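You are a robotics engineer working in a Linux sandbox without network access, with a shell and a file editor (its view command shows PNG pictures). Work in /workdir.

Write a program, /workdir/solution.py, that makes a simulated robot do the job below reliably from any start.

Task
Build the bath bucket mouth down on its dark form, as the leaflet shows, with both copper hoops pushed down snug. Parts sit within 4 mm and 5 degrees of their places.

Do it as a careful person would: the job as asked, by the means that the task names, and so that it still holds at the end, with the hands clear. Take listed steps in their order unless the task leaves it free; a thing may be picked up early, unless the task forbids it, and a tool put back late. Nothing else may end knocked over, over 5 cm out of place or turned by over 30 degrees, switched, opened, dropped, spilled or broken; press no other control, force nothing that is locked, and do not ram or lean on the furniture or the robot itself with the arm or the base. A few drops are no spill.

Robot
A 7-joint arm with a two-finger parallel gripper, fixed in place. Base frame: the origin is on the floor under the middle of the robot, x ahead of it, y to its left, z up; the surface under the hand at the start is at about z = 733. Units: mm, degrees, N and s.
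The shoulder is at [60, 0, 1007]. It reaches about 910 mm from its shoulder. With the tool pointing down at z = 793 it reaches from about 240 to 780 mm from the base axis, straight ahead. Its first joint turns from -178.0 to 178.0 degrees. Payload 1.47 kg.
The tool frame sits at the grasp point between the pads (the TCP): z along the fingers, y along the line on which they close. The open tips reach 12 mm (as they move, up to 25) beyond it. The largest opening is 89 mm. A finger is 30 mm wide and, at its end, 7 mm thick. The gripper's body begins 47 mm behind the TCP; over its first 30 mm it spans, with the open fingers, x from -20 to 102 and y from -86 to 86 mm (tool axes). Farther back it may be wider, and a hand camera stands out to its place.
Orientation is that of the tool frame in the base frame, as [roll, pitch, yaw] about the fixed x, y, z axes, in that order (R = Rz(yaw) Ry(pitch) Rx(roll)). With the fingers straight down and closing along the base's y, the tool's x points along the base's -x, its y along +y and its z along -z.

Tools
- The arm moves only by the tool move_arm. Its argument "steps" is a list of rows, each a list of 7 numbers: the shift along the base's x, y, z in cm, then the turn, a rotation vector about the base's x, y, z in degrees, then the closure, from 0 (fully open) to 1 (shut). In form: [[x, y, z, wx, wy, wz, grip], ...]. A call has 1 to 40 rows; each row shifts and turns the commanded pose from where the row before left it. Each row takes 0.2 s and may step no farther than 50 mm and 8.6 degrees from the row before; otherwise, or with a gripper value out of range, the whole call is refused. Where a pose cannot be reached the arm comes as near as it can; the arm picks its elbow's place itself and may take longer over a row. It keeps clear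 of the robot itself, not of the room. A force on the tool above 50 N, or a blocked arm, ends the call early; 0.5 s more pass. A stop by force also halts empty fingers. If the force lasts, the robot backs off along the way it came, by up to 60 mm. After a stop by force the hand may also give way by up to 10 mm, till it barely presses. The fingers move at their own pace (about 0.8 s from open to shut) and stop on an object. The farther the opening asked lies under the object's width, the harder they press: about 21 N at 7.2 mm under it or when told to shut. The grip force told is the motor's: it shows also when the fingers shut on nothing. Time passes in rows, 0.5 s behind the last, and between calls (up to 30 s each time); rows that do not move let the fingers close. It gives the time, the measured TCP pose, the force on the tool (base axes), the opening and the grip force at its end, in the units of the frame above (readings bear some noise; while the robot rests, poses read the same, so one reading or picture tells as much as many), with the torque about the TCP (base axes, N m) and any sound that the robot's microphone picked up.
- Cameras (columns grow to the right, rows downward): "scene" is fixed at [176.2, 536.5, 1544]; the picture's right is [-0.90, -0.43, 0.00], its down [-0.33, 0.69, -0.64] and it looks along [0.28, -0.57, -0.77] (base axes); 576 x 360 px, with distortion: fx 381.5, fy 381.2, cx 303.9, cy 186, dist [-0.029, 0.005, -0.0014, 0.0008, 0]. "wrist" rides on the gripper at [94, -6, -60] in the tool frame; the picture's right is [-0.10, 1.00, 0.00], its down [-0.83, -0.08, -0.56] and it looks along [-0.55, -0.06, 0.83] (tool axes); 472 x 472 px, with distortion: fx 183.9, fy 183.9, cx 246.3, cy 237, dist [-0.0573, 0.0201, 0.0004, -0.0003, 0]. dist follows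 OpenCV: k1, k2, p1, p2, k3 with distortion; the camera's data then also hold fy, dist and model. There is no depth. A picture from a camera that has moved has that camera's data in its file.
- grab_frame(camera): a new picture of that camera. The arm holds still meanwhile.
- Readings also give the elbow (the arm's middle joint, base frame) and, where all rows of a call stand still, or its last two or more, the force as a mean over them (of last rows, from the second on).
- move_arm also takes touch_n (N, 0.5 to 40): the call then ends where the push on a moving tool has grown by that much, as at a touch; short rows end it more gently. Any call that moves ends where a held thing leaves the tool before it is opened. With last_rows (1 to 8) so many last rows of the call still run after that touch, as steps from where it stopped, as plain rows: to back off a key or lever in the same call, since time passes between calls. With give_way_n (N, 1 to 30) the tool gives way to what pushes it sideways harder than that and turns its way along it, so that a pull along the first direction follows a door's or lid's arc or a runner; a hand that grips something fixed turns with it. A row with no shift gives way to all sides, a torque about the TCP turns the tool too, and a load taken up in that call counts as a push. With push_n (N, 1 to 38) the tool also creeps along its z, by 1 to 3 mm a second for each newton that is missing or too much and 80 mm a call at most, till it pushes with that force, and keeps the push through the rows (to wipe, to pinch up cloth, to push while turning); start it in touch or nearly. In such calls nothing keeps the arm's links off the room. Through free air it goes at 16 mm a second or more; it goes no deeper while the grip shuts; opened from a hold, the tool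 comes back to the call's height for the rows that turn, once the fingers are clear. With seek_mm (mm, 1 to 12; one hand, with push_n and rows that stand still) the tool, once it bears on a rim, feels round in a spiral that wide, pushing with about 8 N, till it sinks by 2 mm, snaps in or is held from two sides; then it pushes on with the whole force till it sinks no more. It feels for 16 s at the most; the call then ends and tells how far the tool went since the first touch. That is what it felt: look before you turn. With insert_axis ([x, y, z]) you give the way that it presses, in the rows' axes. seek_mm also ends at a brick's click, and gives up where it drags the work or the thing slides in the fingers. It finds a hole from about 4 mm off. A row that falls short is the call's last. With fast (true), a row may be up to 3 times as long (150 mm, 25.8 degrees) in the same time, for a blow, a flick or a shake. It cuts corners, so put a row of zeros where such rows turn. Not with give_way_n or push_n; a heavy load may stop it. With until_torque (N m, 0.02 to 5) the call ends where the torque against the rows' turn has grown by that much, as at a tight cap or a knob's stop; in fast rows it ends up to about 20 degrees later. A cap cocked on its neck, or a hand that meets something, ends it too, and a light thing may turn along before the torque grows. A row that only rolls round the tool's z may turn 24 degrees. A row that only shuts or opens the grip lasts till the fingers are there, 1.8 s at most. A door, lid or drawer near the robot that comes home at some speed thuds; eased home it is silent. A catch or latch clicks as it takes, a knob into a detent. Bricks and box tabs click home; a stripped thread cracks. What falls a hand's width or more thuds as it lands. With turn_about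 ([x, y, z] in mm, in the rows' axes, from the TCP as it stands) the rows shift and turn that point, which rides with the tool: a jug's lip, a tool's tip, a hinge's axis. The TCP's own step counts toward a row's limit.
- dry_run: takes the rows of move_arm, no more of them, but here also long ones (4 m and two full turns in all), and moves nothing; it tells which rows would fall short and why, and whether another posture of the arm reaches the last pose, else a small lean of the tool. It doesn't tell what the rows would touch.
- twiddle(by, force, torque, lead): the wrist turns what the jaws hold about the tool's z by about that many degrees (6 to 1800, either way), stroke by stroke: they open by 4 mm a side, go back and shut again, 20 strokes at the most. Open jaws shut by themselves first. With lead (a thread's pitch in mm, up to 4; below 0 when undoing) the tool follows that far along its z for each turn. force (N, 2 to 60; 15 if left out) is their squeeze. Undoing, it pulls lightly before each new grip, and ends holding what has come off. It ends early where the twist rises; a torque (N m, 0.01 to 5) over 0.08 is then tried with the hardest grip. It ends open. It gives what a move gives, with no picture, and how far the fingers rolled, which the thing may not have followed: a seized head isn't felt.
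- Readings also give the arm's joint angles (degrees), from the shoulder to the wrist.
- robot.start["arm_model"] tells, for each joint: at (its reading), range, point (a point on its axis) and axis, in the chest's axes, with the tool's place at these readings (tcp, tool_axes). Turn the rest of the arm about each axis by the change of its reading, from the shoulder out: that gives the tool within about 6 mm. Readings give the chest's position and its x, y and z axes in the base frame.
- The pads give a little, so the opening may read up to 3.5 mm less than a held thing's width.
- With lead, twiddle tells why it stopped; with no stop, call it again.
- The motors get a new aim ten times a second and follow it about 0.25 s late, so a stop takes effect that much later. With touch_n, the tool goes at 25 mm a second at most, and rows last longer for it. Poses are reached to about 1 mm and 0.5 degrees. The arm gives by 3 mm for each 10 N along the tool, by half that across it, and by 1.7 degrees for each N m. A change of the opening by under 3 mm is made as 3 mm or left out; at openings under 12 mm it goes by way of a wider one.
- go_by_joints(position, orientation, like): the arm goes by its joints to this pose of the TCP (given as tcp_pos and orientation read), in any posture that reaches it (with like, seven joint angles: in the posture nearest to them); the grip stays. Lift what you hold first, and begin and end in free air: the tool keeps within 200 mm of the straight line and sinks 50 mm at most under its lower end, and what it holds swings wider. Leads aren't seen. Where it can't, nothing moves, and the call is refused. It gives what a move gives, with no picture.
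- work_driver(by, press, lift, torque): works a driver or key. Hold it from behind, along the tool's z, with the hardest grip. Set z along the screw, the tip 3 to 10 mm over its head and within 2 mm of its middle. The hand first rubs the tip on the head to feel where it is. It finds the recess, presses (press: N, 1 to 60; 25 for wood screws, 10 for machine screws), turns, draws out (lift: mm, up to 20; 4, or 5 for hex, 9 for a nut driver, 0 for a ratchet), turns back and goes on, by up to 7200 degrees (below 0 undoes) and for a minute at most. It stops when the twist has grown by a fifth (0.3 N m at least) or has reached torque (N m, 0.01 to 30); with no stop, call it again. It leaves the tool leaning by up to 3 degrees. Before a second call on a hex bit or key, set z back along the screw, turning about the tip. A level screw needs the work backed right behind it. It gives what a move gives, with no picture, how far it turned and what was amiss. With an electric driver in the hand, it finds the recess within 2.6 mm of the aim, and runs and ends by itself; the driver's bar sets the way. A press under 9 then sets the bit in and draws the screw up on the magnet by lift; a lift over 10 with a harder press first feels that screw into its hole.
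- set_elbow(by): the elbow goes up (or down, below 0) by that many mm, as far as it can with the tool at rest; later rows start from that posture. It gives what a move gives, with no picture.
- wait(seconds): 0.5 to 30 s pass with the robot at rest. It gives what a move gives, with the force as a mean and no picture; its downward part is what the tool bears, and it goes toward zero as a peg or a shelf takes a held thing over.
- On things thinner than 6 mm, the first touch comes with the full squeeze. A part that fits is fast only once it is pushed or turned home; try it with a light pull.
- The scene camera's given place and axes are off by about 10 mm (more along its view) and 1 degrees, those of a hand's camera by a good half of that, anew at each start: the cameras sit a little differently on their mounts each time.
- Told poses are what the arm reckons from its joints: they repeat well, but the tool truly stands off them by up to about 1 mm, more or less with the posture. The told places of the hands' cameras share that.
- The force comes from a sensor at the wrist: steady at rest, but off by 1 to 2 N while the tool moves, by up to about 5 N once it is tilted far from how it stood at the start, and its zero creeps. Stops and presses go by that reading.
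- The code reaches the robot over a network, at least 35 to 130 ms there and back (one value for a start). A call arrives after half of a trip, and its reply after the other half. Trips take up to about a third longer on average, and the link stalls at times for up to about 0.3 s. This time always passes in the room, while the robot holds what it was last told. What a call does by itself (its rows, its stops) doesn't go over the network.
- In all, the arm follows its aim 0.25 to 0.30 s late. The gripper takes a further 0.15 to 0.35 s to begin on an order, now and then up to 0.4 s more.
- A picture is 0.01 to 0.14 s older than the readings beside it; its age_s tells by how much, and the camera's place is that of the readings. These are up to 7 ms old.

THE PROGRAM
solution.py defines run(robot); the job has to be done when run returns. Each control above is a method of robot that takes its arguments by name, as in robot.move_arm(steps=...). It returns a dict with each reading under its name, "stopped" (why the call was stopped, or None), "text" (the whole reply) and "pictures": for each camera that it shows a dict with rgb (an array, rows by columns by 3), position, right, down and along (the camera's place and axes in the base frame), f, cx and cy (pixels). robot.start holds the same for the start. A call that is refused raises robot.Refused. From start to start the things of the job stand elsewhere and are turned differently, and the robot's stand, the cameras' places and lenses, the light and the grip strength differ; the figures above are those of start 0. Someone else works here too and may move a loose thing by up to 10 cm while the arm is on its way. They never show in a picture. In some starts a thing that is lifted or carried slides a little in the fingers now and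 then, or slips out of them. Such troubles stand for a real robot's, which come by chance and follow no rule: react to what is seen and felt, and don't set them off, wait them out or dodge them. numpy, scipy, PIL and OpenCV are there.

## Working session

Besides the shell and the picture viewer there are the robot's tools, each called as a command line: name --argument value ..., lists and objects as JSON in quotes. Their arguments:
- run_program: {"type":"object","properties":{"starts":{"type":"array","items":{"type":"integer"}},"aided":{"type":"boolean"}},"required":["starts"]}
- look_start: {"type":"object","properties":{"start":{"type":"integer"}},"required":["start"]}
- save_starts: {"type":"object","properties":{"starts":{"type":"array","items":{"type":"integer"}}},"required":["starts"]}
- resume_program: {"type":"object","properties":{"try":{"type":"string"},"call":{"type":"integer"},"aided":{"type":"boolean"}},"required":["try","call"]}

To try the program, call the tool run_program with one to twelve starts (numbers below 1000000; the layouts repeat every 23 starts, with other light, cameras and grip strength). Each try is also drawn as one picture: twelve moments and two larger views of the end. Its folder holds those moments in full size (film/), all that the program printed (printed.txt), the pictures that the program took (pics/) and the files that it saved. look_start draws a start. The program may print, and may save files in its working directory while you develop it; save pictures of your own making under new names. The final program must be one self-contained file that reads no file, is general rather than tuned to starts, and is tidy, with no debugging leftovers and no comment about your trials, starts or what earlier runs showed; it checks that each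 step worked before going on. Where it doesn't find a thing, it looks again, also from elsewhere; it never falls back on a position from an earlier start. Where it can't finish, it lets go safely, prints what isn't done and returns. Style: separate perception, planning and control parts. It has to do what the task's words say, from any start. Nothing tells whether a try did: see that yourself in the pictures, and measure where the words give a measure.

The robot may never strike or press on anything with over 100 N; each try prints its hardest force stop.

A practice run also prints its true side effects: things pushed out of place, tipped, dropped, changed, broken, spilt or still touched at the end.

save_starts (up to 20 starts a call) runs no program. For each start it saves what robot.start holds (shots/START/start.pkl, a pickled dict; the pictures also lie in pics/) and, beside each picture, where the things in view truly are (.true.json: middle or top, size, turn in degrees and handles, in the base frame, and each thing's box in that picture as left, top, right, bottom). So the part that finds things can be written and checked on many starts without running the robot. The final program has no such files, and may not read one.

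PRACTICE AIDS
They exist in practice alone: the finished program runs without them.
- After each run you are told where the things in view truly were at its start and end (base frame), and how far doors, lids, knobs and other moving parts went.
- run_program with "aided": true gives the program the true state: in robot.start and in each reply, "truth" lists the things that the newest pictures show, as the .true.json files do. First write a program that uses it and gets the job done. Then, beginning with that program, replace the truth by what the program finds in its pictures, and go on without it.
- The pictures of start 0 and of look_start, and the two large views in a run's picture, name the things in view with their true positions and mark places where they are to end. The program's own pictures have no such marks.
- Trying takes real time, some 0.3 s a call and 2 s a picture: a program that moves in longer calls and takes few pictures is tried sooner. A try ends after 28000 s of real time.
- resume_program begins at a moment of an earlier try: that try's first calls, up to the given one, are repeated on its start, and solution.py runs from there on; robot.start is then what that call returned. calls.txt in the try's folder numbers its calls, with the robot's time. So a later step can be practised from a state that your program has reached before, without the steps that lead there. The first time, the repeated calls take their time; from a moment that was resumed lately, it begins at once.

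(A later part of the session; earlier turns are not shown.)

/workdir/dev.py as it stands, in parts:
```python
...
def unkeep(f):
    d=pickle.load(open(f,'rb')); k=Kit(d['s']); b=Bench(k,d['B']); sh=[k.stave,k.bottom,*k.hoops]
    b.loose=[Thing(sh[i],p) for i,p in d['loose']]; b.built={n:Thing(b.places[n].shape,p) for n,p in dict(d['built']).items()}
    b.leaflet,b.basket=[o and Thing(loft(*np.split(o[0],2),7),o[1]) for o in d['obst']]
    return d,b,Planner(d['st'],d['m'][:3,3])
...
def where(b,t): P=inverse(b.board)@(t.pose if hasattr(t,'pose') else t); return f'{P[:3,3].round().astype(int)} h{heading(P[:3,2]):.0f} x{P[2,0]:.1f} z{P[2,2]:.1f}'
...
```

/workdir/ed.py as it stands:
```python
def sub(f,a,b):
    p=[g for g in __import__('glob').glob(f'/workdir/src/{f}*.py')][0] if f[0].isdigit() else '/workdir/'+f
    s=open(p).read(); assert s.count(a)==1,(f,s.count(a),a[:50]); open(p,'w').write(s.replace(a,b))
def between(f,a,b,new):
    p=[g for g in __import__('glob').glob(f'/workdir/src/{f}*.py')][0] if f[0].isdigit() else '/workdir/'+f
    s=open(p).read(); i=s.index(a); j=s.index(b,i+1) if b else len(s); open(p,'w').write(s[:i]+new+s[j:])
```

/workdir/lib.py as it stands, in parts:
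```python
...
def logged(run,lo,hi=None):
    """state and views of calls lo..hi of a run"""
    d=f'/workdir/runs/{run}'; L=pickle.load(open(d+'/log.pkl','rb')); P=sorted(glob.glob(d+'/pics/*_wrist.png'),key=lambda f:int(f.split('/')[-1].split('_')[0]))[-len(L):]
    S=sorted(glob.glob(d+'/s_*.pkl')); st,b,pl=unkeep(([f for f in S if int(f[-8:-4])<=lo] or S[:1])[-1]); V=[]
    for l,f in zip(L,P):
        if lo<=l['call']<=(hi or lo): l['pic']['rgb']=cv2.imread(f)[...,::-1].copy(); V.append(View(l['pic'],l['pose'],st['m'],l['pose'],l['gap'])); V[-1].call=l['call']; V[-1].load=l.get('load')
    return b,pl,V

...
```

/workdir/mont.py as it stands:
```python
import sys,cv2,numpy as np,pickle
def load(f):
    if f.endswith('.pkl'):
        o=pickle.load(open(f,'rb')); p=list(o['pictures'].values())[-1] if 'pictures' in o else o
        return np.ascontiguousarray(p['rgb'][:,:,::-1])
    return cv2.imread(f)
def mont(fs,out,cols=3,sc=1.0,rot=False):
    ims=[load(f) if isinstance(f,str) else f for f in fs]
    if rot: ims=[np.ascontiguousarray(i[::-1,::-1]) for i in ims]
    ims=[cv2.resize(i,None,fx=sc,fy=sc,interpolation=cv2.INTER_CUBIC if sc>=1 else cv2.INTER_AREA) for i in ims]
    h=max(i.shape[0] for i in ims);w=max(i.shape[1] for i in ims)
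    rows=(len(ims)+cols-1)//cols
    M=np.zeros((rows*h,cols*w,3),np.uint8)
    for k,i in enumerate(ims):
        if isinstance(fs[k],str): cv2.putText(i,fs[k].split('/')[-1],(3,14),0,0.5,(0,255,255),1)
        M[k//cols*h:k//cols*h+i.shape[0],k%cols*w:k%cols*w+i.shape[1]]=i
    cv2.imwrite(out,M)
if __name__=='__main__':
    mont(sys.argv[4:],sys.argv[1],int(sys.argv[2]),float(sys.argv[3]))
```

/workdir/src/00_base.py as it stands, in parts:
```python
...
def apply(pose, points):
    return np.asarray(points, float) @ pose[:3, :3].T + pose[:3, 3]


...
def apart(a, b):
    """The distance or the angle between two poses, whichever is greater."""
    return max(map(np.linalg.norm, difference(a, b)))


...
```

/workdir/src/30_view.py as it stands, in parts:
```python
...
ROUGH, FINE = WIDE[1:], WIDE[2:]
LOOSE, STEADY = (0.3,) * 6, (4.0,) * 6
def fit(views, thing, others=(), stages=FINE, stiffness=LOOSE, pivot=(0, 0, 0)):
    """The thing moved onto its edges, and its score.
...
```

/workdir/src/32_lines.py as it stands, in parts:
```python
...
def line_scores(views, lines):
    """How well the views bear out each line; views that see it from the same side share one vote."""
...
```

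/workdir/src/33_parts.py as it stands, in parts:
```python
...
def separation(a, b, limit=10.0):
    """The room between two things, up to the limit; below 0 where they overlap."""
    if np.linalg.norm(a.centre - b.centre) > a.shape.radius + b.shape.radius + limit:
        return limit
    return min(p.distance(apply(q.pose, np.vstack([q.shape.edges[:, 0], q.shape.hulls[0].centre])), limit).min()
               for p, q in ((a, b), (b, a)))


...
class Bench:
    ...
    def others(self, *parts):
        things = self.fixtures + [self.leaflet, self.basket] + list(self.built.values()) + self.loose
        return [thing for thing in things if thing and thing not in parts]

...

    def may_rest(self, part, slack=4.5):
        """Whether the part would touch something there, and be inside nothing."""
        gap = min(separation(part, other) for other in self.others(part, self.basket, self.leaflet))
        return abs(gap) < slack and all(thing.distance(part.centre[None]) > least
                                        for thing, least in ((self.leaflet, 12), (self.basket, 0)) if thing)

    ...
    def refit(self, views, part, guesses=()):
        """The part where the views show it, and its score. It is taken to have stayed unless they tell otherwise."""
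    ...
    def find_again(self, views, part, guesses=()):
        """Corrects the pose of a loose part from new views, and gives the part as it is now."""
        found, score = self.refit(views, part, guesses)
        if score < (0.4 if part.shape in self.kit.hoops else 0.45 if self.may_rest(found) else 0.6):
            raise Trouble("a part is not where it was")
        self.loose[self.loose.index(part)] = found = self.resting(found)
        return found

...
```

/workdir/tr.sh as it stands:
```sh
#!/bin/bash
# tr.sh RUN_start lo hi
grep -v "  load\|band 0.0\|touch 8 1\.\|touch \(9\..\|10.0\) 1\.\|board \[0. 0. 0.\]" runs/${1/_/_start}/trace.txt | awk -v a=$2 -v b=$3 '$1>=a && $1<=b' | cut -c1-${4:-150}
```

```bash
cd /workdir; ./tr.sh 051_104 380 700 260; tail -3 runs/051_start104/calls.txt | cut -c1-200; cat runs/051_start104/printed.txt; ls -la --time-style=full-iso runs/051_start104 | tail -12; ls -la --time-style=full-iso runs/051_start104/pics | tail -3
```

```text
 382   586   touch 4 1.19 [-0.6  0.2 -0.6] 
 386   592   touch 5 1.7 [-1.  -0.9  2.9] 
 389   595 STEP stave 12
 389   595  pick [184 324   0] h118 x-1.0 z0.1 c56 -> [  93 -251   30] h180 x-1.0 z0.0
 396   609   seen 0.57 [ 0.3 -0.2  0.1] [0.8 0.2 0.3] [184 324   0] h118 x-1.0 z0.1
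 401   618   touch 10.0 11.01 [-0.3  1.5  0.7] stopped in row 8: the held thi
 402   619 TROUBLE the part is not between the fingers
 467   699   review 6 [] 12 0.58 r -0.03 t -0.01 max [0.9 1.1 0.4]
 467   699 survey 12 ['[-122 -245    9] h-102 x-0.0 z1.0', '[-57 295   9] h46 x0.0 z1.0', '[184 318   0] h121 x-1.0 z0.1'] 3
 467   699 STEP stave 12
 467   699  pick [184 318   0] h121 x-1.0 z0.1 c56 -> [  93 -290   30] h180 x-1.0 z0.0
 473   737 TROUBLE a part is not where it was
 538   814   review 6 [] 12 0.59 r -0.04 t 0.05 max [0.9 1.  0.4]
 538   814 survey 12 ['[-122 -245   10] h-99 x-0.0 z1.0', '[-57 296   6] h65 x0.0 z1.0', '[184 318   0] h121 x-1.0 z0.1'] 3
 538   814 STEP stave 12
 538   814  pick [184 318   0] h121 x-1.0 z0.1 c56 -> [  93 -290   30] h180 x-1.0 z0.0
 544   852 TROUBLE a part is not where it was
 609   925   review 6 [] 12 0.58 r -0.06 t 0.02 max [0.8 1.1 0.3]
607 924.0 s go_by_joints
608 925.0 s move_arm
609 925.1 s grab_frame
Trouble: the part is not between the fingers.
Trouble: a part is not where it was.
Trouble: a part is not where it was.
-rw-r--r--   1 agent agent    5009 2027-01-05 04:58:26.522882473 +0000 s_0221.pkl
-rw-r--r--   1 agent agent    5015 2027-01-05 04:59:22.321283497 +0000 s_0245.pkl
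-rw-r--r--   1 agent agent    5022 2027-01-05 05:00:15.331256407 +0000 s_0269.pkl
-rw-r--r--   1 agent agent    5028 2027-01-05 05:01:10.496820979 +0000 s_0293.pkl
-rw-r--r--   1 agent agent    5034 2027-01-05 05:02:07.179933281 +0000 s_0317.pkl
-rw-r--r--   1 agent agent    5040 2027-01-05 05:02:58.918946967 +0000 s_0341.pkl
-rw-r--r--   1 agent agent    5047 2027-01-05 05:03:51.237226108 +0000 s_0365.pkl
-rw-r--r--   1 agent agent    5054 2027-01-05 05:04:38.715893858 +0000 s_0389.pkl
-rw-r--r--   1 agent agent    5044 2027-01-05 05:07:26.295741100 +0000 s_0467.pkl
-rw-r--r--   1 agent agent    5044 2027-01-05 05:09:59.540457266 +0000 s_0538.pkl
-rw-r--r--   1 agent agent  128710 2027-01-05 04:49:30.897165679 +0000 solution.py
-rw-r--r--   1 agent agent    6621 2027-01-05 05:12:09.666122278 +0000 trace.txt
-rw-r--r-- 1 agent agent 289362 1970-01-01 00:00:00.000000000 +0000 658_wrist.png
-rw-r--r-- 1 agent agent    271 1970-01-01 00:00:00.000000000 +0000 661_wrist.json
-rw-r--r-- 1 agent agent 285501 1970-01-01 00:00:00.000000000 +0000 661_wrist.png
```

View /workdir/runs/051_start104/film.png

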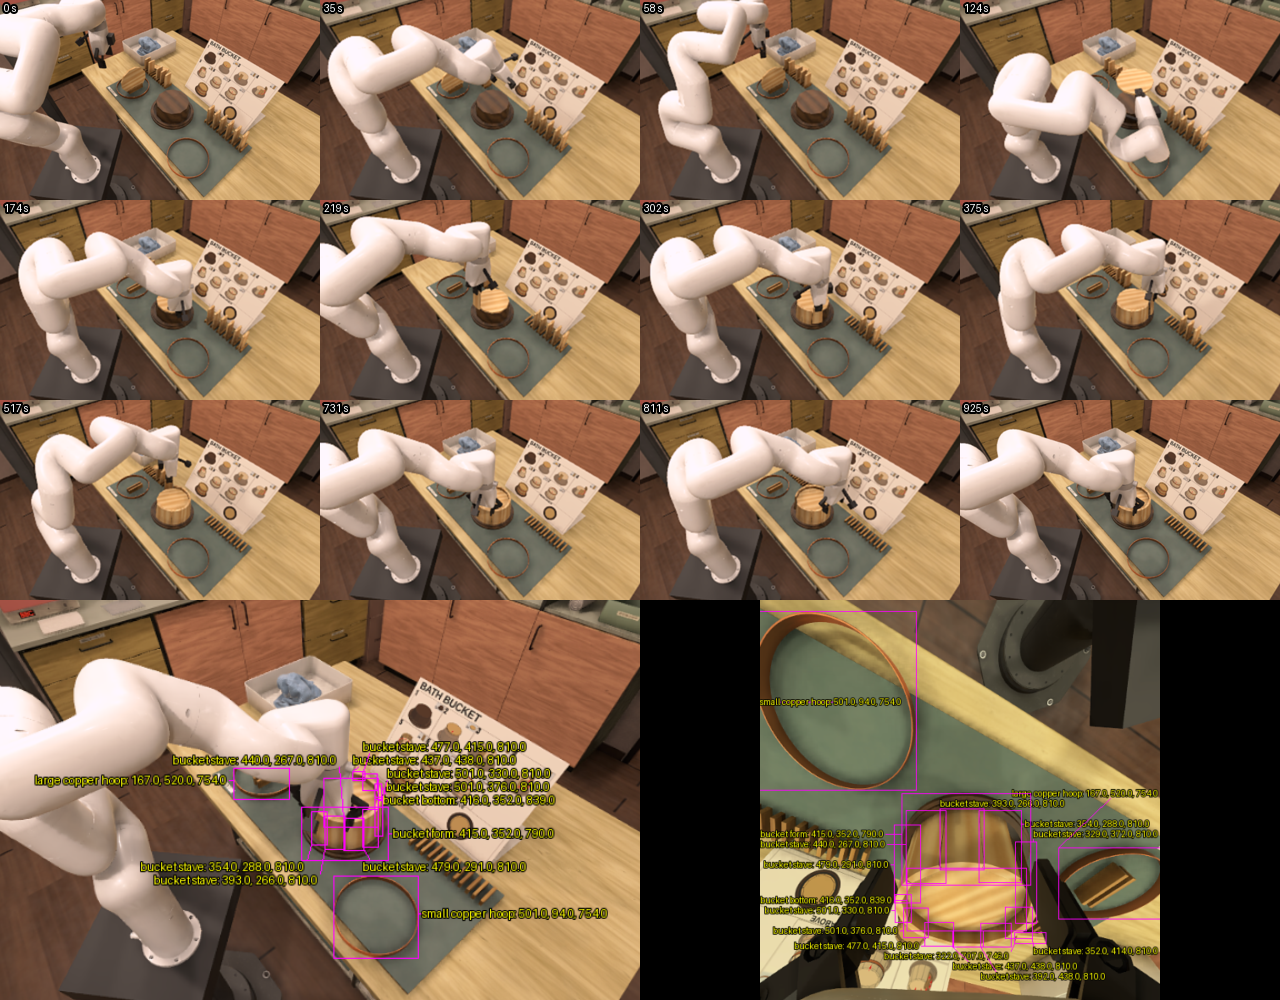

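```bash
cd /workdir; ls -la --time-style=full-iso runs/051_start104 | head -12; cat > e23.py <<'E'
from lib import *
import resource
run='051_start104'
d,b,pl=unkeep(f'/workdir/runs/{run}/s_0538.pkl')
print(glob.glob(f'/workdir/runs/{run}/*.pkl')[:30])
E
python e23.py; free -m; nproc; cat runs/051_start104/pics/661_wrist.json; cat /sys/fs/cgroup/memory.max /sys/fs/cgroup/memory.events /sys/fs/cgroup/memory.peak 2>/dev/null; dmesg 2>/dev/null | tail -5
```

```text
total 1976
drwxr-xr-x   4 agent agent    4096 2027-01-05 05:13:17.166124745 +0000 .
drwxr-xr-x 145 agent agent    4096 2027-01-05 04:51:12.918076345 +0000 ..
-rw-r--r--   1 agent agent   13422 1970-01-01 00:00:00.000000000 +0000 calls.txt
drwxr-xr-x   2 agent agent    4096 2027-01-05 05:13:12.466124573 +0000 film
-rw-r--r--   1 agent agent 1706769 1970-01-01 00:00:00.000000000 +0000 film.png
drwxr-xr-x   2 agent agent   12288 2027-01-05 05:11:58.059680422 +0000 pics
-rw-r--r--   1 agent agent     120 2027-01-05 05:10:38.802118957 +0000 printed.txt
-rw-r--r--   1 agent agent    4957 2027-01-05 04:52:24.592732676 +0000 s_0057.pkl
-rw-r--r--   1 agent agent    4974 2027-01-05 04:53:26.615281099 +0000 s_0076.pkl
-rw-r--r--   1 agent agent    4974 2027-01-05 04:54:41.264611079 +0000 s_0126.pkl
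-rw-r--r--   1 agent agent    4991 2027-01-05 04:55:35.758085951 +0000 s_0149.pkl
['/workdir/runs/051_start104/s_0245.pkl', '/workdir/runs/051_start104/s_0467.pkl', '/workdir/runs/051_start104/s_0538.pkl', '/workdir/runs/051_start104/s_0197.pkl', '/workdir/runs/051_start104/s_0057.pkl', '/workdir/runs/051_start104/s_0317.pkl', '/workdir/runs/051_start104/s_0126.pkl', '/workdir/runs/051_start104/s_0076.pkl', '/workdir/runs/051_start104/s_0269.pkl', '/workdir/runs/051_start104/s_0341.pkl', '/workdir/runs/051_start104/s_0173.pkl', '/workdir/runs/051_start104/s_0221.pkl', '/workdir/runs/051_start104/s_0293.pkl', '/workdir/runs/051_start104/s_0365.pkl', '/workdir/runs/051_start104/s_0389.pkl', '/workdir/runs/051_start104/s_0149.pkl']
               total        used        free      shared  buff/cache   available
Mem:            3984         411        3489          13         331        3572
Swap:              0           0           0
2
{"position": [355.6, 142.1, 983.3], "right": [-0.9524, 0.3021, -0.0408], "down": [0.2496, 0.8495, 0.4648], "along": [0.1751, 0.4325, -0.8845], "f": 197.3, "cx": 230.6, "cy": 240.9, "fy": 197.0, "dist": [-0.008, 0.0013, 0.0002, -0.0, 0], "model": "radial", "age_s": 0.033}
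```

```bash
cd /workdir && cat src/30_view.py src/32_lines.py
```

```text
# ======================================================================================
# Perception: pictures, and shapes fitted to their edges
# ======================================================================================


def sample(image, pixels):
    """The image's values at these pixels, however they are arranged."""
    flat = pixels.reshape(-1, 2)
    table = np.zeros((len(flat) // 512 + 1, 512, 2), np.float32)
    table.reshape(-1, 2)[:len(flat)] = flat
    values = cv2.remap(image, table, None, cv2.INTER_LINEAR, borderMode=cv2.BORDER_REPLICATE)
    return values.reshape(-1, *image.shape[2:])[:len(flat)].reshape(pixels.shape[:-1] + image.shape[2:])


class View:
    """A picture with its camera, which sits at `mount` on the `carrier`.

    All pictures of one camera share the same mount array, so a calibration corrects them all.
    """

    def __init__(self, picture, carrier, mount, tool, gap):
        self.rgb, self.carrier, self.mount = picture["rgb"], carrier, mount
        self.focal = np.array([picture["f"], picture.get("fy", picture["f"])])
        self.middle = np.array([picture["cx"], picture["cy"]])
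        self.lens = np.array(picture.get("dist", np.zeros(5)), float)
        self.size = np.array(self.rgb.shape[1::-1])
        opponents = np.float32([[0.33, 0.34, 0.33], [1, -1, 0], [0.4, 0.4, -0.8]])
        self.colour = cv2.GaussianBlur(self.rgb.astype(np.float32) @ opponents.T, (0, 0), 0.6)
        self.free = np.ones(self.rgb.shape[:2], np.uint8)
        for ranges in hand_boxes(gap):
            corners = apply(tool, list(itertools.product(*ranges)))
            cv2.fillConvexPoly(self.free, cv2.convexHull(np.int32(self.project(corners))), 0)
        self.free = cv2.erode(self.free, np.ones((9, 9), np.uint8), borderValue=0)

    @property
    def pose(self):
        return self.carrier @ self.mount

    @property
    def eye(self):
        return self.pose[:3, 3]

    def project(self, points):
        x, y, depth = np.moveaxis(apply(inverse(self.pose), points), -1, 0)
        depth = np.maximum(depth, 0.4 * np.sqrt(x * x + y * y) + 1e-6)
        x, y = x / depth, y / depth
        k1, k2, p1, p2, k3 = self.lens
        r = np.minimum(x * x + y * y, 1.2 * ((self.size / 2 / self.focal) ** 2).sum())
        gain = 1 + r * (k1 + r * (k2 + r * k3)) + 2 * (p1 * y + p2 * x)
        return self.middle + self.focal * np.stack([x * gain + p2 * r, y * gain + p1 * r], -1)

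    def rays(self, pixels):
        plain = (np.reshape(pixels, (-1, 1, 2)) - self.middle) / self.focal
        plain = cv2.undistortPointsIter(plain, np.eye(3), self.lens, None, None, (3, 30, 1e-6))[:, 0]
        return (unit(np.c_[plain, np.ones(len(plain))]) @ self.pose[:3, :3].T).reshape(*np.shape(pixels)[:-1], 3)

    def shows(self, pixels):
        at = np.clip(pixels + 0.5, 0, self.size - 1).astype(int)
        return self.free[at[..., 1], at[..., 0]] > 0

    def redness(self, points):
        """How much redder than green the picture is at these points; masked where it does not show them."""
        pixels = self.project(points)
        shades = np.log(sample(self.rgb, pixels) + 8.0)
        return np.ma.array(shades[..., 0] - shades[..., 1], mask=~self.shows(pixels))

    def edge_map(self):
        """Per pixel: how near a clear edge is (0 to 1), and the unit vector across that edge."""
        smooth = cv2.GaussianBlur(self.colour, (0, 0), 0.6)
        dx, dy = (cv2.Scharr(smooth, -1, *order, scale=1 / 32) for order in ((1, 0), (0, 1)))
        xx, xy, yy = (dx * dx).sum(2), (dx * dy).sum(2), (dy * dy).sum(2)
        strength, angle = np.hypot(xx - yy, 2 * xy) ** 0.5, np.arctan2(2 * xy, xx - yy) / 2
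        across = np.stack([np.cos(angle), np.sin(angle)], -1)
        grid = np.indices(angle.shape)[::-1].transpose(1, 2, 0)
        crest = strength >= np.maximum(sample(strength, grid + across), sample(strength, grid - across))
        gap, nearest = ndimage.distance_transform_edt(~crest | (strength < 2.5), return_indices=True)
        strength, across = strength[tuple(nearest)], across[tuple(nearest)]
        nearness = np.exp(-gap ** 2 / 4.5) * strength ** 2 / (strength ** 2 + 16)
        return np.dstack([nearness, across]).astype(np.float32)

    def edge_support(self, starts, ends, count, others=()):
        """For points along straight edges: how well the picture bears them out, and if it shows them."""
        shares = ((np.arange(count) + 0.5) / count)[:, None]
        points = starts[..., None, :] + shares * (ends - starts)[..., None, :]
        pixels = self.project(points)
        shown = self.shows(pixels)
        for other in others:
            shown[shown] = ~other.hides(self.eye, points[shown], 1.5)
        at = pixels[shown].round().astype(int)
        found = self.edge_map[at[:, 1], at[:, 0]]
        along = np.broadcast_to(unit(pixels[..., -1:, :] - pixels[..., :1, :]), pixels.shape)[shown]
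        support = np.zeros(shown.shape)
        support[shown] = found[:, 0] * np.exp(-(found[:, 1:] * along).sum(1) ** 2 / 0.08)
        return support, shown


def visible_edges(view, thing, others):
    """The edge points of the thing that the view should show, and their stretches."""
    eye = view.eye
    places, stretches, first, second = thing.shape.edges.transpose(1, 0, 2)
    sight = unit(apply(inverse(thing.pose), eye) - places)
    a, b = (sight * first).sum(1), (sight * second).sum(1)
    crease = ((first * second).sum(1) < 0.7) & (np.minimum(a, b) > 0.15)
    chosen = np.flatnonzero((a * b < 0) | crease)
    points = apply(thing.pose, places[chosen] + 3 * sight[chosen])
    keep = view.shows(view.project(points))
    for other in others:
        if keep.any() and other.may_hide(eye, thing):
            keep[keep] = ~other.hides(eye, points[keep])
    return apply(thing.pose, places[chosen[keep]]), stretches[chosen[keep]] @ thing.pose[:3, :3].T


class EdgeMatch:
    """The steps in colour that the views show near the edges of some things.

    Per edge point: `gains` tells how its image moves across the edge as it moves (pixels per mm),
    `offsets` (pixels) and `strengths` describe the three strongest steps within reach.
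    """

    def __init__(self, views, things, others, reach):
        parts = []
        for number, view in enumerate(views):
            points, stretches = map(np.vstack, zip(*(visible_edges(view, thing, others) for thing in things)))
            parts.append((np.full(len(points), number), points, *self.look_across(view, points, stretches, reach)))
        self.numbers, self.points, self.gains, self.offsets, self.strengths, self.weights = map(
            np.concatenate, zip(*parts))

    @staticmethod
    def look_across(view, points, stretches, reach):
        pixels = view.project(points[:, None] + np.vstack([np.zeros(3), 0.1 * np.eye(3)]))
        motion = (pixels[:, 1:] - pixels[:, :1]) * 10
        along = np.einsum("nk,nkj->nj", stretches, motion)
        across = unit(along[:, ::-1] * [1, -1])
        steps = np.arange(-reach - 1.5, reach + 1.6, 0.5)
        line = pixels[:, :1] + steps[:, None] * across[:, None]
        profile = sum(sample(view.colour, line + share * along[:, None]) for share in (-0.33, 0, 0.33)) / 3
        slope = np.linalg.norm(profile[:, 4:] - profile[:, :-4], axis=2) / 2
        before, here, after = slope[:, :-2], slope[:, 1:-1], slope[:, 2:]
        peak = (here >= before) & (here > after)
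        offset = steps[3:-3] + peak * 0.25 * (after - before) / np.maximum(2 * here - before - after, 1e-3)
        best = np.argsort(-here * peak, axis=1)[:, :3]
        return (np.einsum("nkj,nj->nk", motion, across), np.take_along_axis(offset, best, 1),
                np.take_along_axis(here * peak, best, 1), np.minimum(np.linalg.norm(along, axis=1), 6) / 4)

    def agreement(self, moves, spread):
        clarity = self.strengths ** 2 / (self.strengths ** 2 + 16)
        return clarity * np.exp(-0.5 * ((self.offsets - moves) / spread) ** 2)

    def score(self, spread=0.7):
        """The share of the expected edges that the pictures show."""
        return float(self.weights @ self.agreement(0, spread).max(1) / (self.weights.sum() + 3))

    def rigid_motion(self, origin):
        """How the images move as the points shift and turn about the origin, in base axes."""
        return np.c_[self.gains, np.radians(np.cross(self.points - origin, self.gains))]

    def solve(self, jacobian, spread, stiffness, rest=0.0):
        """The change of parameters that lays the edges on the steps, held by springs to `rest`."""
        change = np.zeros(jacobian.shape[1])
        for width in spread * np.array([1.6, 1.3, 1, 1, 1]):
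            pull = self.agreement((jacobian @ change)[:, None], width)
            pull *= self.weights[:, None] / (pull.sum(1, keepdims=True) + 0.2)
            change = np.linalg.solve((jacobian.T * pull.sum(1)) @ jacobian + stiffness,
                                     jacobian.T @ (pull * self.offsets).sum(1) + stiffness @ (rest + 0 * change))
        return change


COARSE = ((20, 8), (14, 5), (9, 3))
WIDE = ((14, 4), (7, 2.5), (4, 1.2), (3, 0.6), (2, 0.5))
ROUGH, FINE = WIDE[1:], WIDE[2:]
LOOSE, STEADY = (0.3,) * 6, (4.0,) * 6


def fit(views, thing, others=(), stages=FINE, stiffness=LOOSE, pivot=(0, 0, 0)):
    """The thing moved onto its edges, and its score.

    Stages are (reach, spread) in pixels. The stiffness holds the pivot back along and about the thing's axes.
    """
    pose = start = thing.pose @ shift(*pivot)
    axes, back = np.kron(np.eye(2), pose[:3, :3]), inverse(shift(*pivot))
    for reach, spread in stages:
        match = EdgeMatch(views, [Thing(thing.shape, pose @ back)], others, reach)
        change = match.solve(match.rigid_motion(pose[:3, 3]), spread, axes * stiffness @ axes.T,
                             np.concatenate(difference(pose, start)))
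        pose = moved(pose, change[:3], change[3:])
    found = Thing(thing.shape, pose @ back)
    return found, EdgeMatch(views, [found], others, 2).score()


# ======================================================================================
# Perception: straight edges in space
# ======================================================================================


def picture_lines(view, floor):
    """The straight edges in a picture, each as the two rays to its ends."""
    finder = cv2.createLineSegmentDetector(cv2.LSD_REFINE_STD, 0.8, 0.6, 0.9)
    found = [finder.detect(np.uint8(np.clip(layer, 0, 255)))[0]
             for layer in (view.colour[..., 0], view.colour[..., 1:].sum(2) + 60)]
    ends = np.vstack([np.zeros((0, 2, 2))] + [lines.reshape(-1, 2, 2) for lines in found if lines is not None])
    ends = ends[(np.linalg.norm(ends[:, 1] - ends[:, 0], axis=1) > 14) & view.shows(ends.mean(1))]
    rays = view.rays(ends) if len(ends) else np.zeros((0, 2, 3))
    return rays[(rays[..., 2] < (floor - view.eye[2]) / 650).all(1)]


def line_support(views, starts, ends, count, covers=()):
    """Per view and line: how well the view bears the line out, and how much of it the view shows."""
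    return np.mean([view.edge_support(starts, ends, count, covers) for view in views], -1).swapaxes(0, 1)


def line_scores(views, lines):
    """How well the views bear out each line; views that see it from the same side share one vote."""
    support, shown = line_support(views, lines[:, 0], lines[:, 1], 8).swapaxes(1, 2)
    eyes = np.array([view.eye for view in views])
    sides = np.float32(unit(np.cross(lines[:, :1] - eyes, lines[:, 1:] - eyes)))
    alike = np.exp(150 * (sides @ sides.swapaxes(1, 2) - 1))
    votes = 1 / np.maximum(np.einsum("nuv,nv->nu", alike, shown), 1)
    return (votes * support ** 2).sum(1) / ((votes * shown).sum(1) + 2)


def find_lines(views, floor, ceiling):
    """The straight edges between two heights that several views agree on, the surest first."""
    rays = [picture_lines(view, floor) for view in views]
    eyes = np.vstack([np.tile(view.eye, (len(own), 1)) for view, own in zip(views, rays)])
    every = np.vstack(rays)
    normals = unit(np.cross(every[:, 0], every[:, 1]))
    middles, spans = unit(every.sum(1)), unit(every[:, 1] - every[:, 0])
    halves = (every[:, 1] * spans).sum(1) / (every[:, 1] * middles).sum(1)
    lines, scores = [], []
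    for view, own in zip(views, rays):
        aside = ((eyes - view.eye) * normals).sum(1)
        depths = aside / (own @ normals.T + 1e-9)
        heights = view.eye[2] + depths * own[..., 2:]
        mine, theirs = np.nonzero(((heights > floor) & (heights < ceiling)).all(1) & (np.abs(aside) > 45))
        ends = view.eye + depths[mine, :, theirs, None] * own[mine]
        seen = ends - eyes[theirs, None]
        low, high = np.sort((seen * spans[theirs, None]).sum(2) / (seen * middles[theirs, None]).sum(2), 1).T
        half = halves[theirs]
        overlap = np.minimum(high, half) - np.maximum(low, -half)
        alike = overlap > 0.55 * (np.maximum(high, half) - np.minimum(low, -half))
        mine, ends = mine[alike], ends[alike]
        score = line_scores(views, ends)
        for line in np.unique(mine):
            best = np.argmax(score * (mine == line))
            lines.append(ends[best])
            scores.append(score[best])
    order = np.argsort(scores)[::-1][:np.count_nonzero(np.greater(scores, 0.18))]
    lines, scores = np.reshape(lines, (-1, 2, 3))[order], np.array(scores)[order]
    keep = np.ones(len(lines), bool)
    for k, line in enumerate(lines):
        if keep[k]:
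            keep[k + 1:] &= line_distance(line, lines[k + 1:]).max(1, initial=0) > 3
    return lines[keep], scores[keep]


def line_distance(line, points):
    along = line[1] - line[0]
    share = np.clip((points - line[0]) @ along / (along @ along), 0, 1)
    return np.linalg.norm(points - line[0] - share[..., None] * along, axis=-1)


def apart_from(lines, things, gap):
    """Which lines do not lie wholly on one of the things."""
    points = np.linspace(lines[:, 0], lines[:, 1], 3, axis=1).reshape(-1, 3)
    return np.all([thing.distance(points, gap).reshape(-1, 3).max(1) >= gap for thing in things], 0)
```

save_starts --starts '[104]'

```text
shots/104: start.pkl, pics/000_scene.true.json, pics/000_wrist.true.json
```

View /workdir/v/p.png

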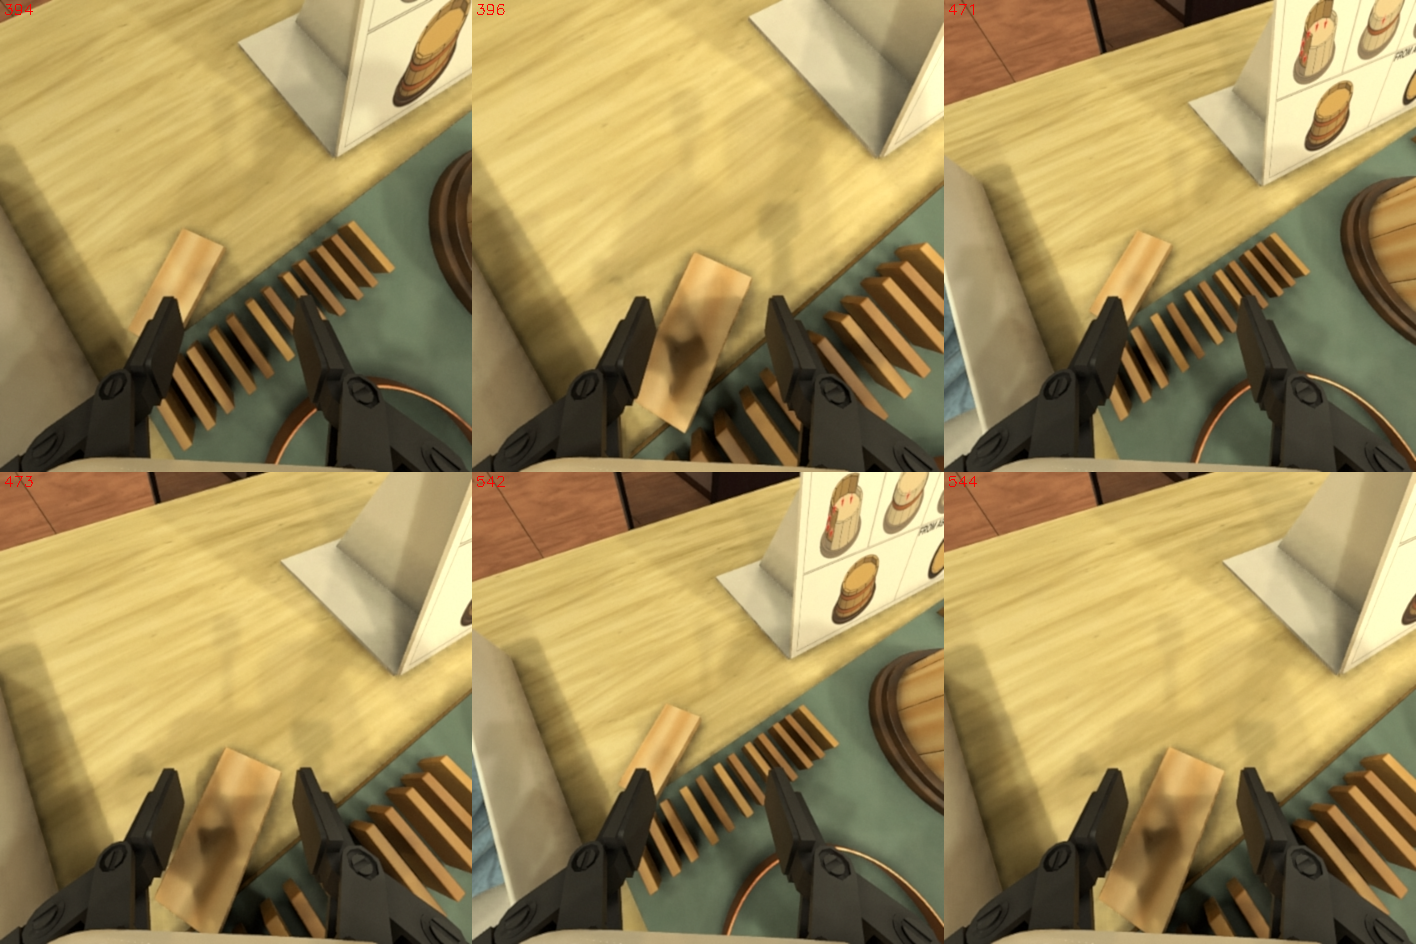

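```bash
cd /workdir && cat > e24.py <<'E'
from lib import *
import re
for f in sorted(glob.glob('runs/0[345][1689]_start*/trace.txt')):
    run=f.split('/')[1]
    if run[:3] not in('036','038','039','049','051'): continue
    T=open(f).read().splitlines()
    for i,l in enumerate(T):
        if 'not where it was' in l:
            c=int(l.split()[0]); j=max(k for k in range(i) if 'STEP' in T[k]); c0=int(T[j].split()[0])
            m=re.search(r'(pick|push) \[([-\d ]+)\]',T[j+1])
            if not m or m[1]=='push': print(run,c,'other',T[j][10:],T[j+1][10:60]); continue
            b,pl,V=logged(run,c0,c); V=[v for v in V if v.call>c0]; p=apply(b.board,[float(x) for x in m[2].split()]); t=min(b.loose,key=lambda t:np.linalg.norm(t.centre-p))
            fo,s=b.refit(V,t); f2,s2=fit(V,t,b.others(t),ROUGH,STEADY)
            nxt=[g for g in sorted(glob.glob(f'runs/{run}/s_*.pkl')) if int(g[-8:-4])>c]
            still=nxt and min(np.linalg.norm(x.centre-t.centre) for x in unkeep(nxt[0])[1].loose)
            print(run,c,len(V),where(b,t),f'steady {s2:.2f} {apart(t.pose,f2.pose):.1f} best {s:.2f} {apart(t.pose,fo.pose):.1f} rest {b.may_rest(fo)} moved',still and round(still),flush=True)
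E
python e24.py
```

```text
036_start41 479 2 [103 238  48] h-82 x0.0 z1.0 steady 0.27 0.7 best 0.36 3.0 rest True moved 6
036_start44 348 2 [  65 -267   49] h-1 x0.2 z1.0 steady 0.15 0.5 best 0.25 179.3 rest True moved 42
039_start74 475 other  STEP stave 12   push [183 300  -3] h104 x-1.0 z0.0 -> [218 332  
039_start76 300 2 [ 122 -135   49] h-155 x0.2 z1.0 steady 0.13 0.3 best 0.13 0.3 rest False moved 39
039_start90 527 2 [  65 -267   49] h-2 x0.2 z1.0 steady 0.18 1.1 best 0.18 1.1 rest True moved 23
049_start102 836 other  STEP stave 12   push [162 257   3] h-89 x1.0 z-0.0 -> [160 357  
049_start92 506 2 [104 354  49] h91 x0.0 z1.0 steady 0.23 0.6 best 0.59 5.5 rest False moved 4
049_start93 454 2 [197 316  -3] h-135 x-1.0 z-0.0 steady 0.59 0.4 best 0.59 0.4 rest False moved 0
051_start104 473 2 [184 318   0] h121 x-1.0 z0.1 steady 0.58 1.0 best 0.58 1.0 rest False moved 1
051_start104 544 2 [184 318   0] h121 x-1.0 z0.1 steady 0.60 1.2 best 0.60 1.2 rest False moved []
051_start106 522 2 [ 104 -352   49] h94 x0.0 z1.0 steady 0.22 0.4 best 0.55 6.1 rest False moved 4
051_start110 582 other  STEP stave 12   push [168 323  -2] h82 x-1.0 z-0.0 -> [198 312  
051_start111 750 2 [ -55 -310    9] h-139 x0.0 z1.0 steady 0.03 0.7 best 0.03 0.7 rest True moved 92
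051_start112 559 7 [ -54 -158    5] h164 x-1.0 z-0.0 steady 0.58 1.0 best 0.58 1.0 rest False moved 0
051_start113 348 2 [  65 -267   49] h-1 x0.2 z1.0 steady 0.12 1.0 best 0.31 178.1 rest True moved 42
```

```bash
cd /workdir && python - <<'E'
from ed import *
sub('33','''        found, score = self.refit(views, part, guesses)
        if score < (0.4 if part.shape in self.kit.hoops else 0.45 if self.may_rest(found) else 0.6):
''','''        found, score = self.refit(views, part, guesses)
        if score < (0.4 if part.shape in self.kit.hoops else 0.45 if self.may_rest(found, instead_of=part) else 0.6):
''')
sub('33','''    def may_rest(self, part, slack=4.5):
        """Whether the part would touch something there, and be inside nothing."""
        gap = min(separation(part, other) for other in self.others(part, self.basket, self.leaflet))
''','''    def may_rest(self, part, slack=4.5, instead_of=None):
        """Whether the part would touch something there, and be inside nothing."""
        gap = min(separation(part, other) for other in self.others(instead_of, self.basket, self.leaflet))
''')
sub('32','''        score = line_scores(views, ends)
''','''        score = np.concatenate([line_scores(views, batch) for batch in np.array_split(ends, len(ends) // 1000 + 1)])
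''')
E
grep -n "may_rest" src/*.py; python e23.py; python e24.py | cut -c1-140; ./tr.sh 051_110 480 800 200; ./tr.sh 051_112 60 760 200 | grep -v "touch\|picked\|review"
```

```text
src/33_parts.py:285:    def may_rest(self, part, slack=4.5, instead_of=None):
src/33_parts.py:319:        if score < (0.4 if part.shape in self.kit.hoops else 0.45 if self.may_rest(found, instead_of=part) else 0.6):
src/33_parts.py:412:                           if score > 0.4 and self.may_rest(Thing(kit.stave, pose), 11)]
src/33_parts.py:434:                if score > least and self.may_rest(part) and not (is_stave and self.is_inside_others(part)):
start peak 81 now 81
views 21 peak 159 now 160
lines peak 742 now 331
['[-122 -245    9] h-101 x-0.0 z1.0', '[-57 295   6] h50 x0.0 z1.0', '[184 318   0] h121 x-1.0 z0.1'] 30.59912872314453
survey peak 770 now 290
plan peak 770 now 291
036_start41 479 2 [103 238  48] h-82 x0.0 z1.0 steady 0.27 0.7 best 0.36 3.0 rest True moved 6
036_start44 348 2 [  65 -267   49] h-1 x0.2 z1.0 steady 0.15 0.5 best 0.25 179.3 rest True moved 42
039_start74 475 other  STEP stave 12   push [183 300  -3] h104 x-1.0 z0.0 -> [218 332  
039_start76 300 2 [ 122 -135   49] h-155 x0.2 z1.0 steady 0.13 0.3 best 0.13 0.3 rest False moved 39
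039_start90 527 2 [  65 -267   49] h-2 x0.2 z1.0 steady 0.18 1.1 best 0.18 1.1 rest True moved 23
049_start102 836 other  STEP stave 12   push [162 257   3] h-89 x1.0 z-0.0 -> [160 357  
049_start92 506 2 [104 354  49] h91 x0.0 z1.0 steady 0.23 0.6 best 0.59 5.5 rest False moved 4
049_start93 454 2 [197 316  -3] h-135 x-1.0 z-0.0 steady 0.59 0.4 best 0.59 0.4 rest False moved 0
051_start104 473 2 [184 318   0] h121 x-1.0 z0.1 steady 0.58 1.0 best 0.58 1.0 rest False moved 1
051_start104 544 2 [184 318   0] h121 x-1.0 z0.1 steady 0.60 1.2 best 0.60 1.2 rest False moved []
051_start106 522 2 [ 104 -352   49] h94 x0.0 z1.0 steady 0.22 0.4 best 0.55 6.1 rest False moved 4
051_start110 582 other  STEP stave 12   push [168 323  -2] h82 x-1.0 z-0.0 -> [198 312  
051_start111 750 2 [ -55 -310    9] h-139 x0.0 z1.0 steady 0.03 0.7 best 0.03 0.7 rest True moved 92
051_start112 559 7 [ -54 -158    5] h164 x-1.0 z-0.0 steady 0.58 1.0 best 0.58 1.0 rest False moved 0
051_start113 348 2 [  65 -267   49] h-1 x0.2 z1.0 steady 0.12 1.0 best 0.31 178.1 rest True moved 42
 485   715   seen 0.7 [0.2 0.9 0.1] [-0.3  0.4  0. ] [103 405  -1] h-8 x-1.0 z0.0
 490   725  picked True 45.1 45.96 [ 0.4  0.2 -0.3]
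 498   736 STEP stave 11
 498   736  pick [ 102 -237   24] h-90 x-1.0 z-0.0 c12 -> [ 102 -310   49] h90 x0.0 z1.0
 521   765   seen 0.73 [ 0.4 -0.5 -0.5] [-0.3  0.   0.8] [ 102 -237   24] h-90 x-1.0 z-0.0
 526   775  picked True 43.6 43.63 [-0.2 -0.1 -0.4]
 538   794 STEP stave 11
 538   794  pick [ 102 -310   49] h94 x0.0 z1.0 c0 -> [-44  72  60] h-60 x0.1 z1.0
 545   803   seen 0.62 [-2.5  1.   0. ] [-0.  -4.  -0.1] [ 104 -307   49] h91 x0.1 z1.0
 550   811  picked True 10.0 10.06 [-0.1 -0.1 -0.7]
 559   828   touch 5 1.52 [-1.   0.1  2.2] 
 562   831 STEP stave 12
 562   831  push [168 323  -2] h82 x-1.0 z-0.0 -> [198 312  -2] h54 x-1.0 z-0.0 lean 48 g0
 582   860 TROUBLE a part is not where it was
 646   937   review 6 [] 12 0.55 r -0.0 t 0.07 max [1.  1.7 0.3]
 646   937 survey 12 ['[-108 -327    7] h-128 x-0.0 z1.0', '[-80 297   9] h85 x0.0 z1.0', '[168 323  -1] h82 x-1.0 z-0.0'] 3
 646   937 STEP stave 12
 646   937  push [168 323  -1] h82 x-1.0 z-0.0 -> [198 312  -1] h54 x-1.0 z-0.0 lean 48 g0
 665   990   seen 0.62 [ 0.3 -0.2  0. ] [-0.  -0.   0.1] [168 323  -2] h82 x-1.0 z-0.0
 665   990 STEP stave 12
 665   990  push [168 323  -2] h82 x-1.0 z-0.0 -> [198 312  -2] h54 x-1.0 z-0.0 lean 48 g0
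 671  1009   touch 7 1.29 [-0.1 -0.5  2.7] 
 692  1035   seen 0.6 [ -2.9 -24.6  -6.3] [16.6 -0.8 -7.2] [192 313  -3] h65 x-1.0 z-0.0
 692  1035 STEP stave 12
 692  1035  push [192 313  -3] h65 x-1.0 z-0.0 -> [207 350  -3] h57 x-1.0 z-0.0 lean 20 g0
 698  1052   touch 7 1.2 [-0.1  0.3  0.2] 
 719  1081   seen 0.65 [-0.  -0.4 41.3] [ 8.8 -0.6  0.1] [209 351  -3] h57 x-1.0 z-0.0
 719  1081 STEP stave 12
 719  1081  pick [209 351  -3] h57 x-1.0 z-0.0 c15 -> [  10 -190   11] h45 x-1.0 z0.0
 726  1100  picked True 46.4 46.59 [-0.5  0.5 -0.3]
 734  1115 STEP stave 12
 734  1115  pick [  10 -190    6] h45 x-1.0 z0.0 c15 -> [ 102 -347   49] h90 x0.0 z1.0
 741  1124   seen 0.79 [0.9 0.3 0.2] [-0.4  0.3 -1.1] [  10 -189    5] h45 x-1.0 z-0.0
 741  1124  picked False 52.8 44.08 [-0.1  0.3 -0.3]
 741  1124 STEP stave 12
 741  1124  pick [  10 -189    5] h45 x-1.0 z-0.0 c0 -> [  87 -237   29] h180 x-1.0 z0.0
 749  1144  picked True 46.0 45.33 [-0.3  0.3 -0.6]
 757  1155 STEP stave 12
 757  1155  pick [  87 -237   24] h-180 x-1.0 z-0.0 c10 -> [ 102 -347   49] h90 x0.0 z1.0
 764  1165   seen 0.79 [ 0.   0.  -0.2] [ 0.1 -0.2 -0.2] [  88 -237   24] h-180 x-1.0 z0.0
 769  1175  picked True 43.9 44.08 [ 0.   0.3 -0.3]
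 781  1193 STEP stave 12
 781  1193  pick [ 102 -347   48] h94 x0.0 z1.0 c0 -> [-74  40  60] h-30 x0.1 z1.0
 788  1202   seen 0.62 [-3.   1.   0.9] [-0.1 -4.9  0.2] [ 103 -344   49] h90 x0.1 z1.0
 793  1211  picked True 10.0 10.06 [ 0.2  0.1 -0.8]
 797  1220 TROUBLE the part has slid too far in the fingers
  63   112   seen 0.85 [-0.1  0.3 -0.6] [ 0.  -0.1 -0.1] [-56 283  78] h90 x1.0 z0.0
  76   135 STEP the bottom
  96   158   seen 0.77 [-0.2 -1.8 -0.5] [-0.  -0.2  0.4] [-11  22  91] h-80 x0.0 z1.0
 125   193   seen 0.79 [-24.8   1.3  -0.1] [  -0.    -0.  -120.2] [ 0  0 91] h-98 x0.0 z1.0
 125   193 STEP stave 1
 125   193  pick [  74 -123    6] h50 x1.0 z0.0 c24 -> [ -60 -330   11] h90 x1.0 z0.0
 131   209   seen 0.8 [-0.   1.3 -1.9] [-0.  -0.3  0.1] [  74 -125    6] h50 x1.0 z-0.0
 134   214 TROUBLE the fingers met something on their way in
 199   288 survey 1 ['[ -54 -331    9] h-88 x-0.0 z1.0', '[-78 266  10] h96 x0.0 z1.0', '[  74 -123    6] h50 x1.0 z-0.0', '[ -54 -158    5] h164 x-1.0 z-0.0', '[201 261  -3] h-17 x-1.0 z-0.0', '[ 121
 199   288 STEP stave 1
 199   288  pick [  74 -123    6] h50 x1.0 z-0.0 c22 -> [ -60 -330   11] h-90 x1.0 z0.0
 205   326   seen 0.89 [-0.1  1.1 -1.5] [-0.1 -0.1  0.3] [  74 -125    5] h50 x1.0 z-0.0
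 211   336 TROUBLE the part is not between the fingers
 276   410 survey 1 ['[ -54 -331   10] h-73 x-0.0 z1.0', '[-78 266  10] h71 x-0.0 z1.0', '[  76 -120    6] h49 x1.0 z-0.0', '[ -54 -158    5] h164 x-1.0 z-0.0', '[201 261  -3] h-17 x-1.0 z-0.0', '[ 12
 276   410 STEP stave 1
 276   410  push [  76 -120    6] h49 x1.0 z-0.0 -> [  64 -136    6] h45 x1.0 z-0.0 lean 10 g0
 295   466   seen 0.84 [-0.1  0.  -0. ] [-0.  -0.1  0.1] [  76 -120    6] h49 x1.0 z-0.0
 295   466 STEP stave 1
 295   466  push [  76 -120    6] h49 x1.0 z-0.0 -> [  64 -136    6] h45 x1.0 z-0.0 lean 10 g0
 322   507   seen 0.85 [  0.2   1.4 -19.8] [-0.9  0.   0.8] [  64 -136    6] h48 x1.0 z-0.0
 322   507 STEP stave 1
 322   507  pick [106 202  51] h-90 x0.1 z1.0 c0 -> [-87  -2  62] h-0 x0.1 z1.0
 328   517   seen 0.83 [ 0.1 -0.4  0.3] [ 0.1  0.  -0.1] [106 202  51] h-89 x0.1 z1.0
 369   572 STEP stave 2
 369   572  pick [106 318  51] h-92 x0.1 z1.0 c0 -> [-74 -46  62] h30 x0.1 z1.0
 375   581   seen 0.86 [ 0.1  0.3 -0.2] [ 0.3  0.4 -0.3] [106 318  51] h-90 x0.1 z1.0
 392   609 STEP stave 3
 392   609  pick [106 279  51] h-92 x0.1 z1.0 c0 -> [-42 -77  62] h60 x0.1 z1.0
 399   618   seen 0.81 [ 0.5 -0.3  0.4] [ 0.3  0.2 -0.4] [106 280  51] h-90 x0.1 z1.0
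 416   646 STEP stave 4
 416   646  pick [106 163  51] h-90 x0.1 z1.0 c0 -> [  2 -87  62] h90 x0.1 z1.0
 423   656   seen 0.71 [-0.6 -0.8 -0.2] [ 0.1  0.  -0.2] [107 163  51] h-89 x0.1 z1.0
 440   683 STEP stave 5
 440   683  pick [ 106 -357   51] h95 x0.1 z1.0 c0 -> [ 46 -74  62] h120 x0.1 z1.0
 447   693   seen 0.79 [ 0.3  0.  -0.2] [-0.3  0.1  0.1] [ 106 -358   51] h93 x0.1 z1.0
 464   719 STEP stave 6
 464   719  pick [ 106 -241   51] h94 x0.1 z1.0 c0 -> [ 77 -42  62] h150 x0.1 z1.0
 471   727   seen 0.73 [ 1.7  0.3 -0.1] [-0.2 -1.  -2.8] [ 107 -242   51] h92 x0.1 z1.0
 488   753 STEP stave 7
 488   753  pick [ 106 -318   51] h89 x0.1 z1.0 c0 -> [87  2 62] h180 x0.1 z1.0
 495   760   seen 0.74 [ 0.7  0.4 -0.1] [ 0.1 -0.1  0.4] [ 106 -319   51] h90 x0.1 z1.0
 512   786 STEP stave 8
 512   786  pick [ 121 -175   51] h-89 x0.1 z1.0 c0 -> [74 46 62] h-150 x0.1 z1.0
 519   795   seen 0.76 [-0.1  0.5  0.1] [-0.  -0.4 -0.2] [ 121 -175   51] h-89 x0.1 z1.0
 536   822 STEP stave 9
 536   822  pick [ -54 -158    5] h164 x-1.0 z-0.0 c13 -> [ 106 -244   51] h90 x0.0 z1.0
 559   852 TROUBLE a part is not where it was
 624   934 survey 8 ['[ 41 -76  62] h125 x0.1 z1.0', '[ -55 -331    9] h-114 x0.0 z1.0', '[-78 266   9] h106 x0.0 z1.0', '[  64 -136    6] h48 x1.0 z-0.0', '[ -54 -158    5] h164 x-1.0 z-0.0', '[201 2
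 624   934 STEP stave 5
 624   934  pick [ 41 -76  62] h125 x0.1 z1.0 c0 -> [ 46 -74  62] h120 x0.1 z1.0
 656  1007 STEP stave 9
 656  1007  pick [ -54 -158    5] h164 x-1.0 z-0.0 c13 -> [ 106 -244   51] h90 x0.0 z1.0
 678  1043   seen 0.6 [0.2 0.5 0.2] [ 0.2 -0.2  0.7] [ -55 -158    5] h164 x-1.0 z0.0
 694  1072 STEP stave 9
 694  1072  pick [ 106 -245   51] h88 x0.0 z1.0 c0 -> [42 77 62] h-120 x0.1 z1.0
 701  1085   seen 0.72 [-2.7  1.2  0.3] [ 0.3 -4.1  0.2] [ 107 -242   51] h93 x0.1 z1.0
 718  1113 STEP stave 10
 718  1113  pick [  64 -136    6] h48 x1.0 z-0.0 c15 -> [ 106 -246   30] h-90 x1.0 z0.0
 725  1126   seen 0.9 [-0.3  0.4 -1.4] [ 0.  -0.  -0.3] [  63 -137    5] h48 x1.0 z-0.0
 739  1152 STEP stave 10
 739  1152  pick [ 106 -246   25] h-90 x1.0 z0.0 c6 -> [ 106 -167   51] h90 x0.0 z1.0
 746  1160   seen 0.84 [ 0.2 -0.4 -0.4] [-0.1 -0.1 -0.1] [ 107 -246   25] h-90 x1.0 z-0.0
```

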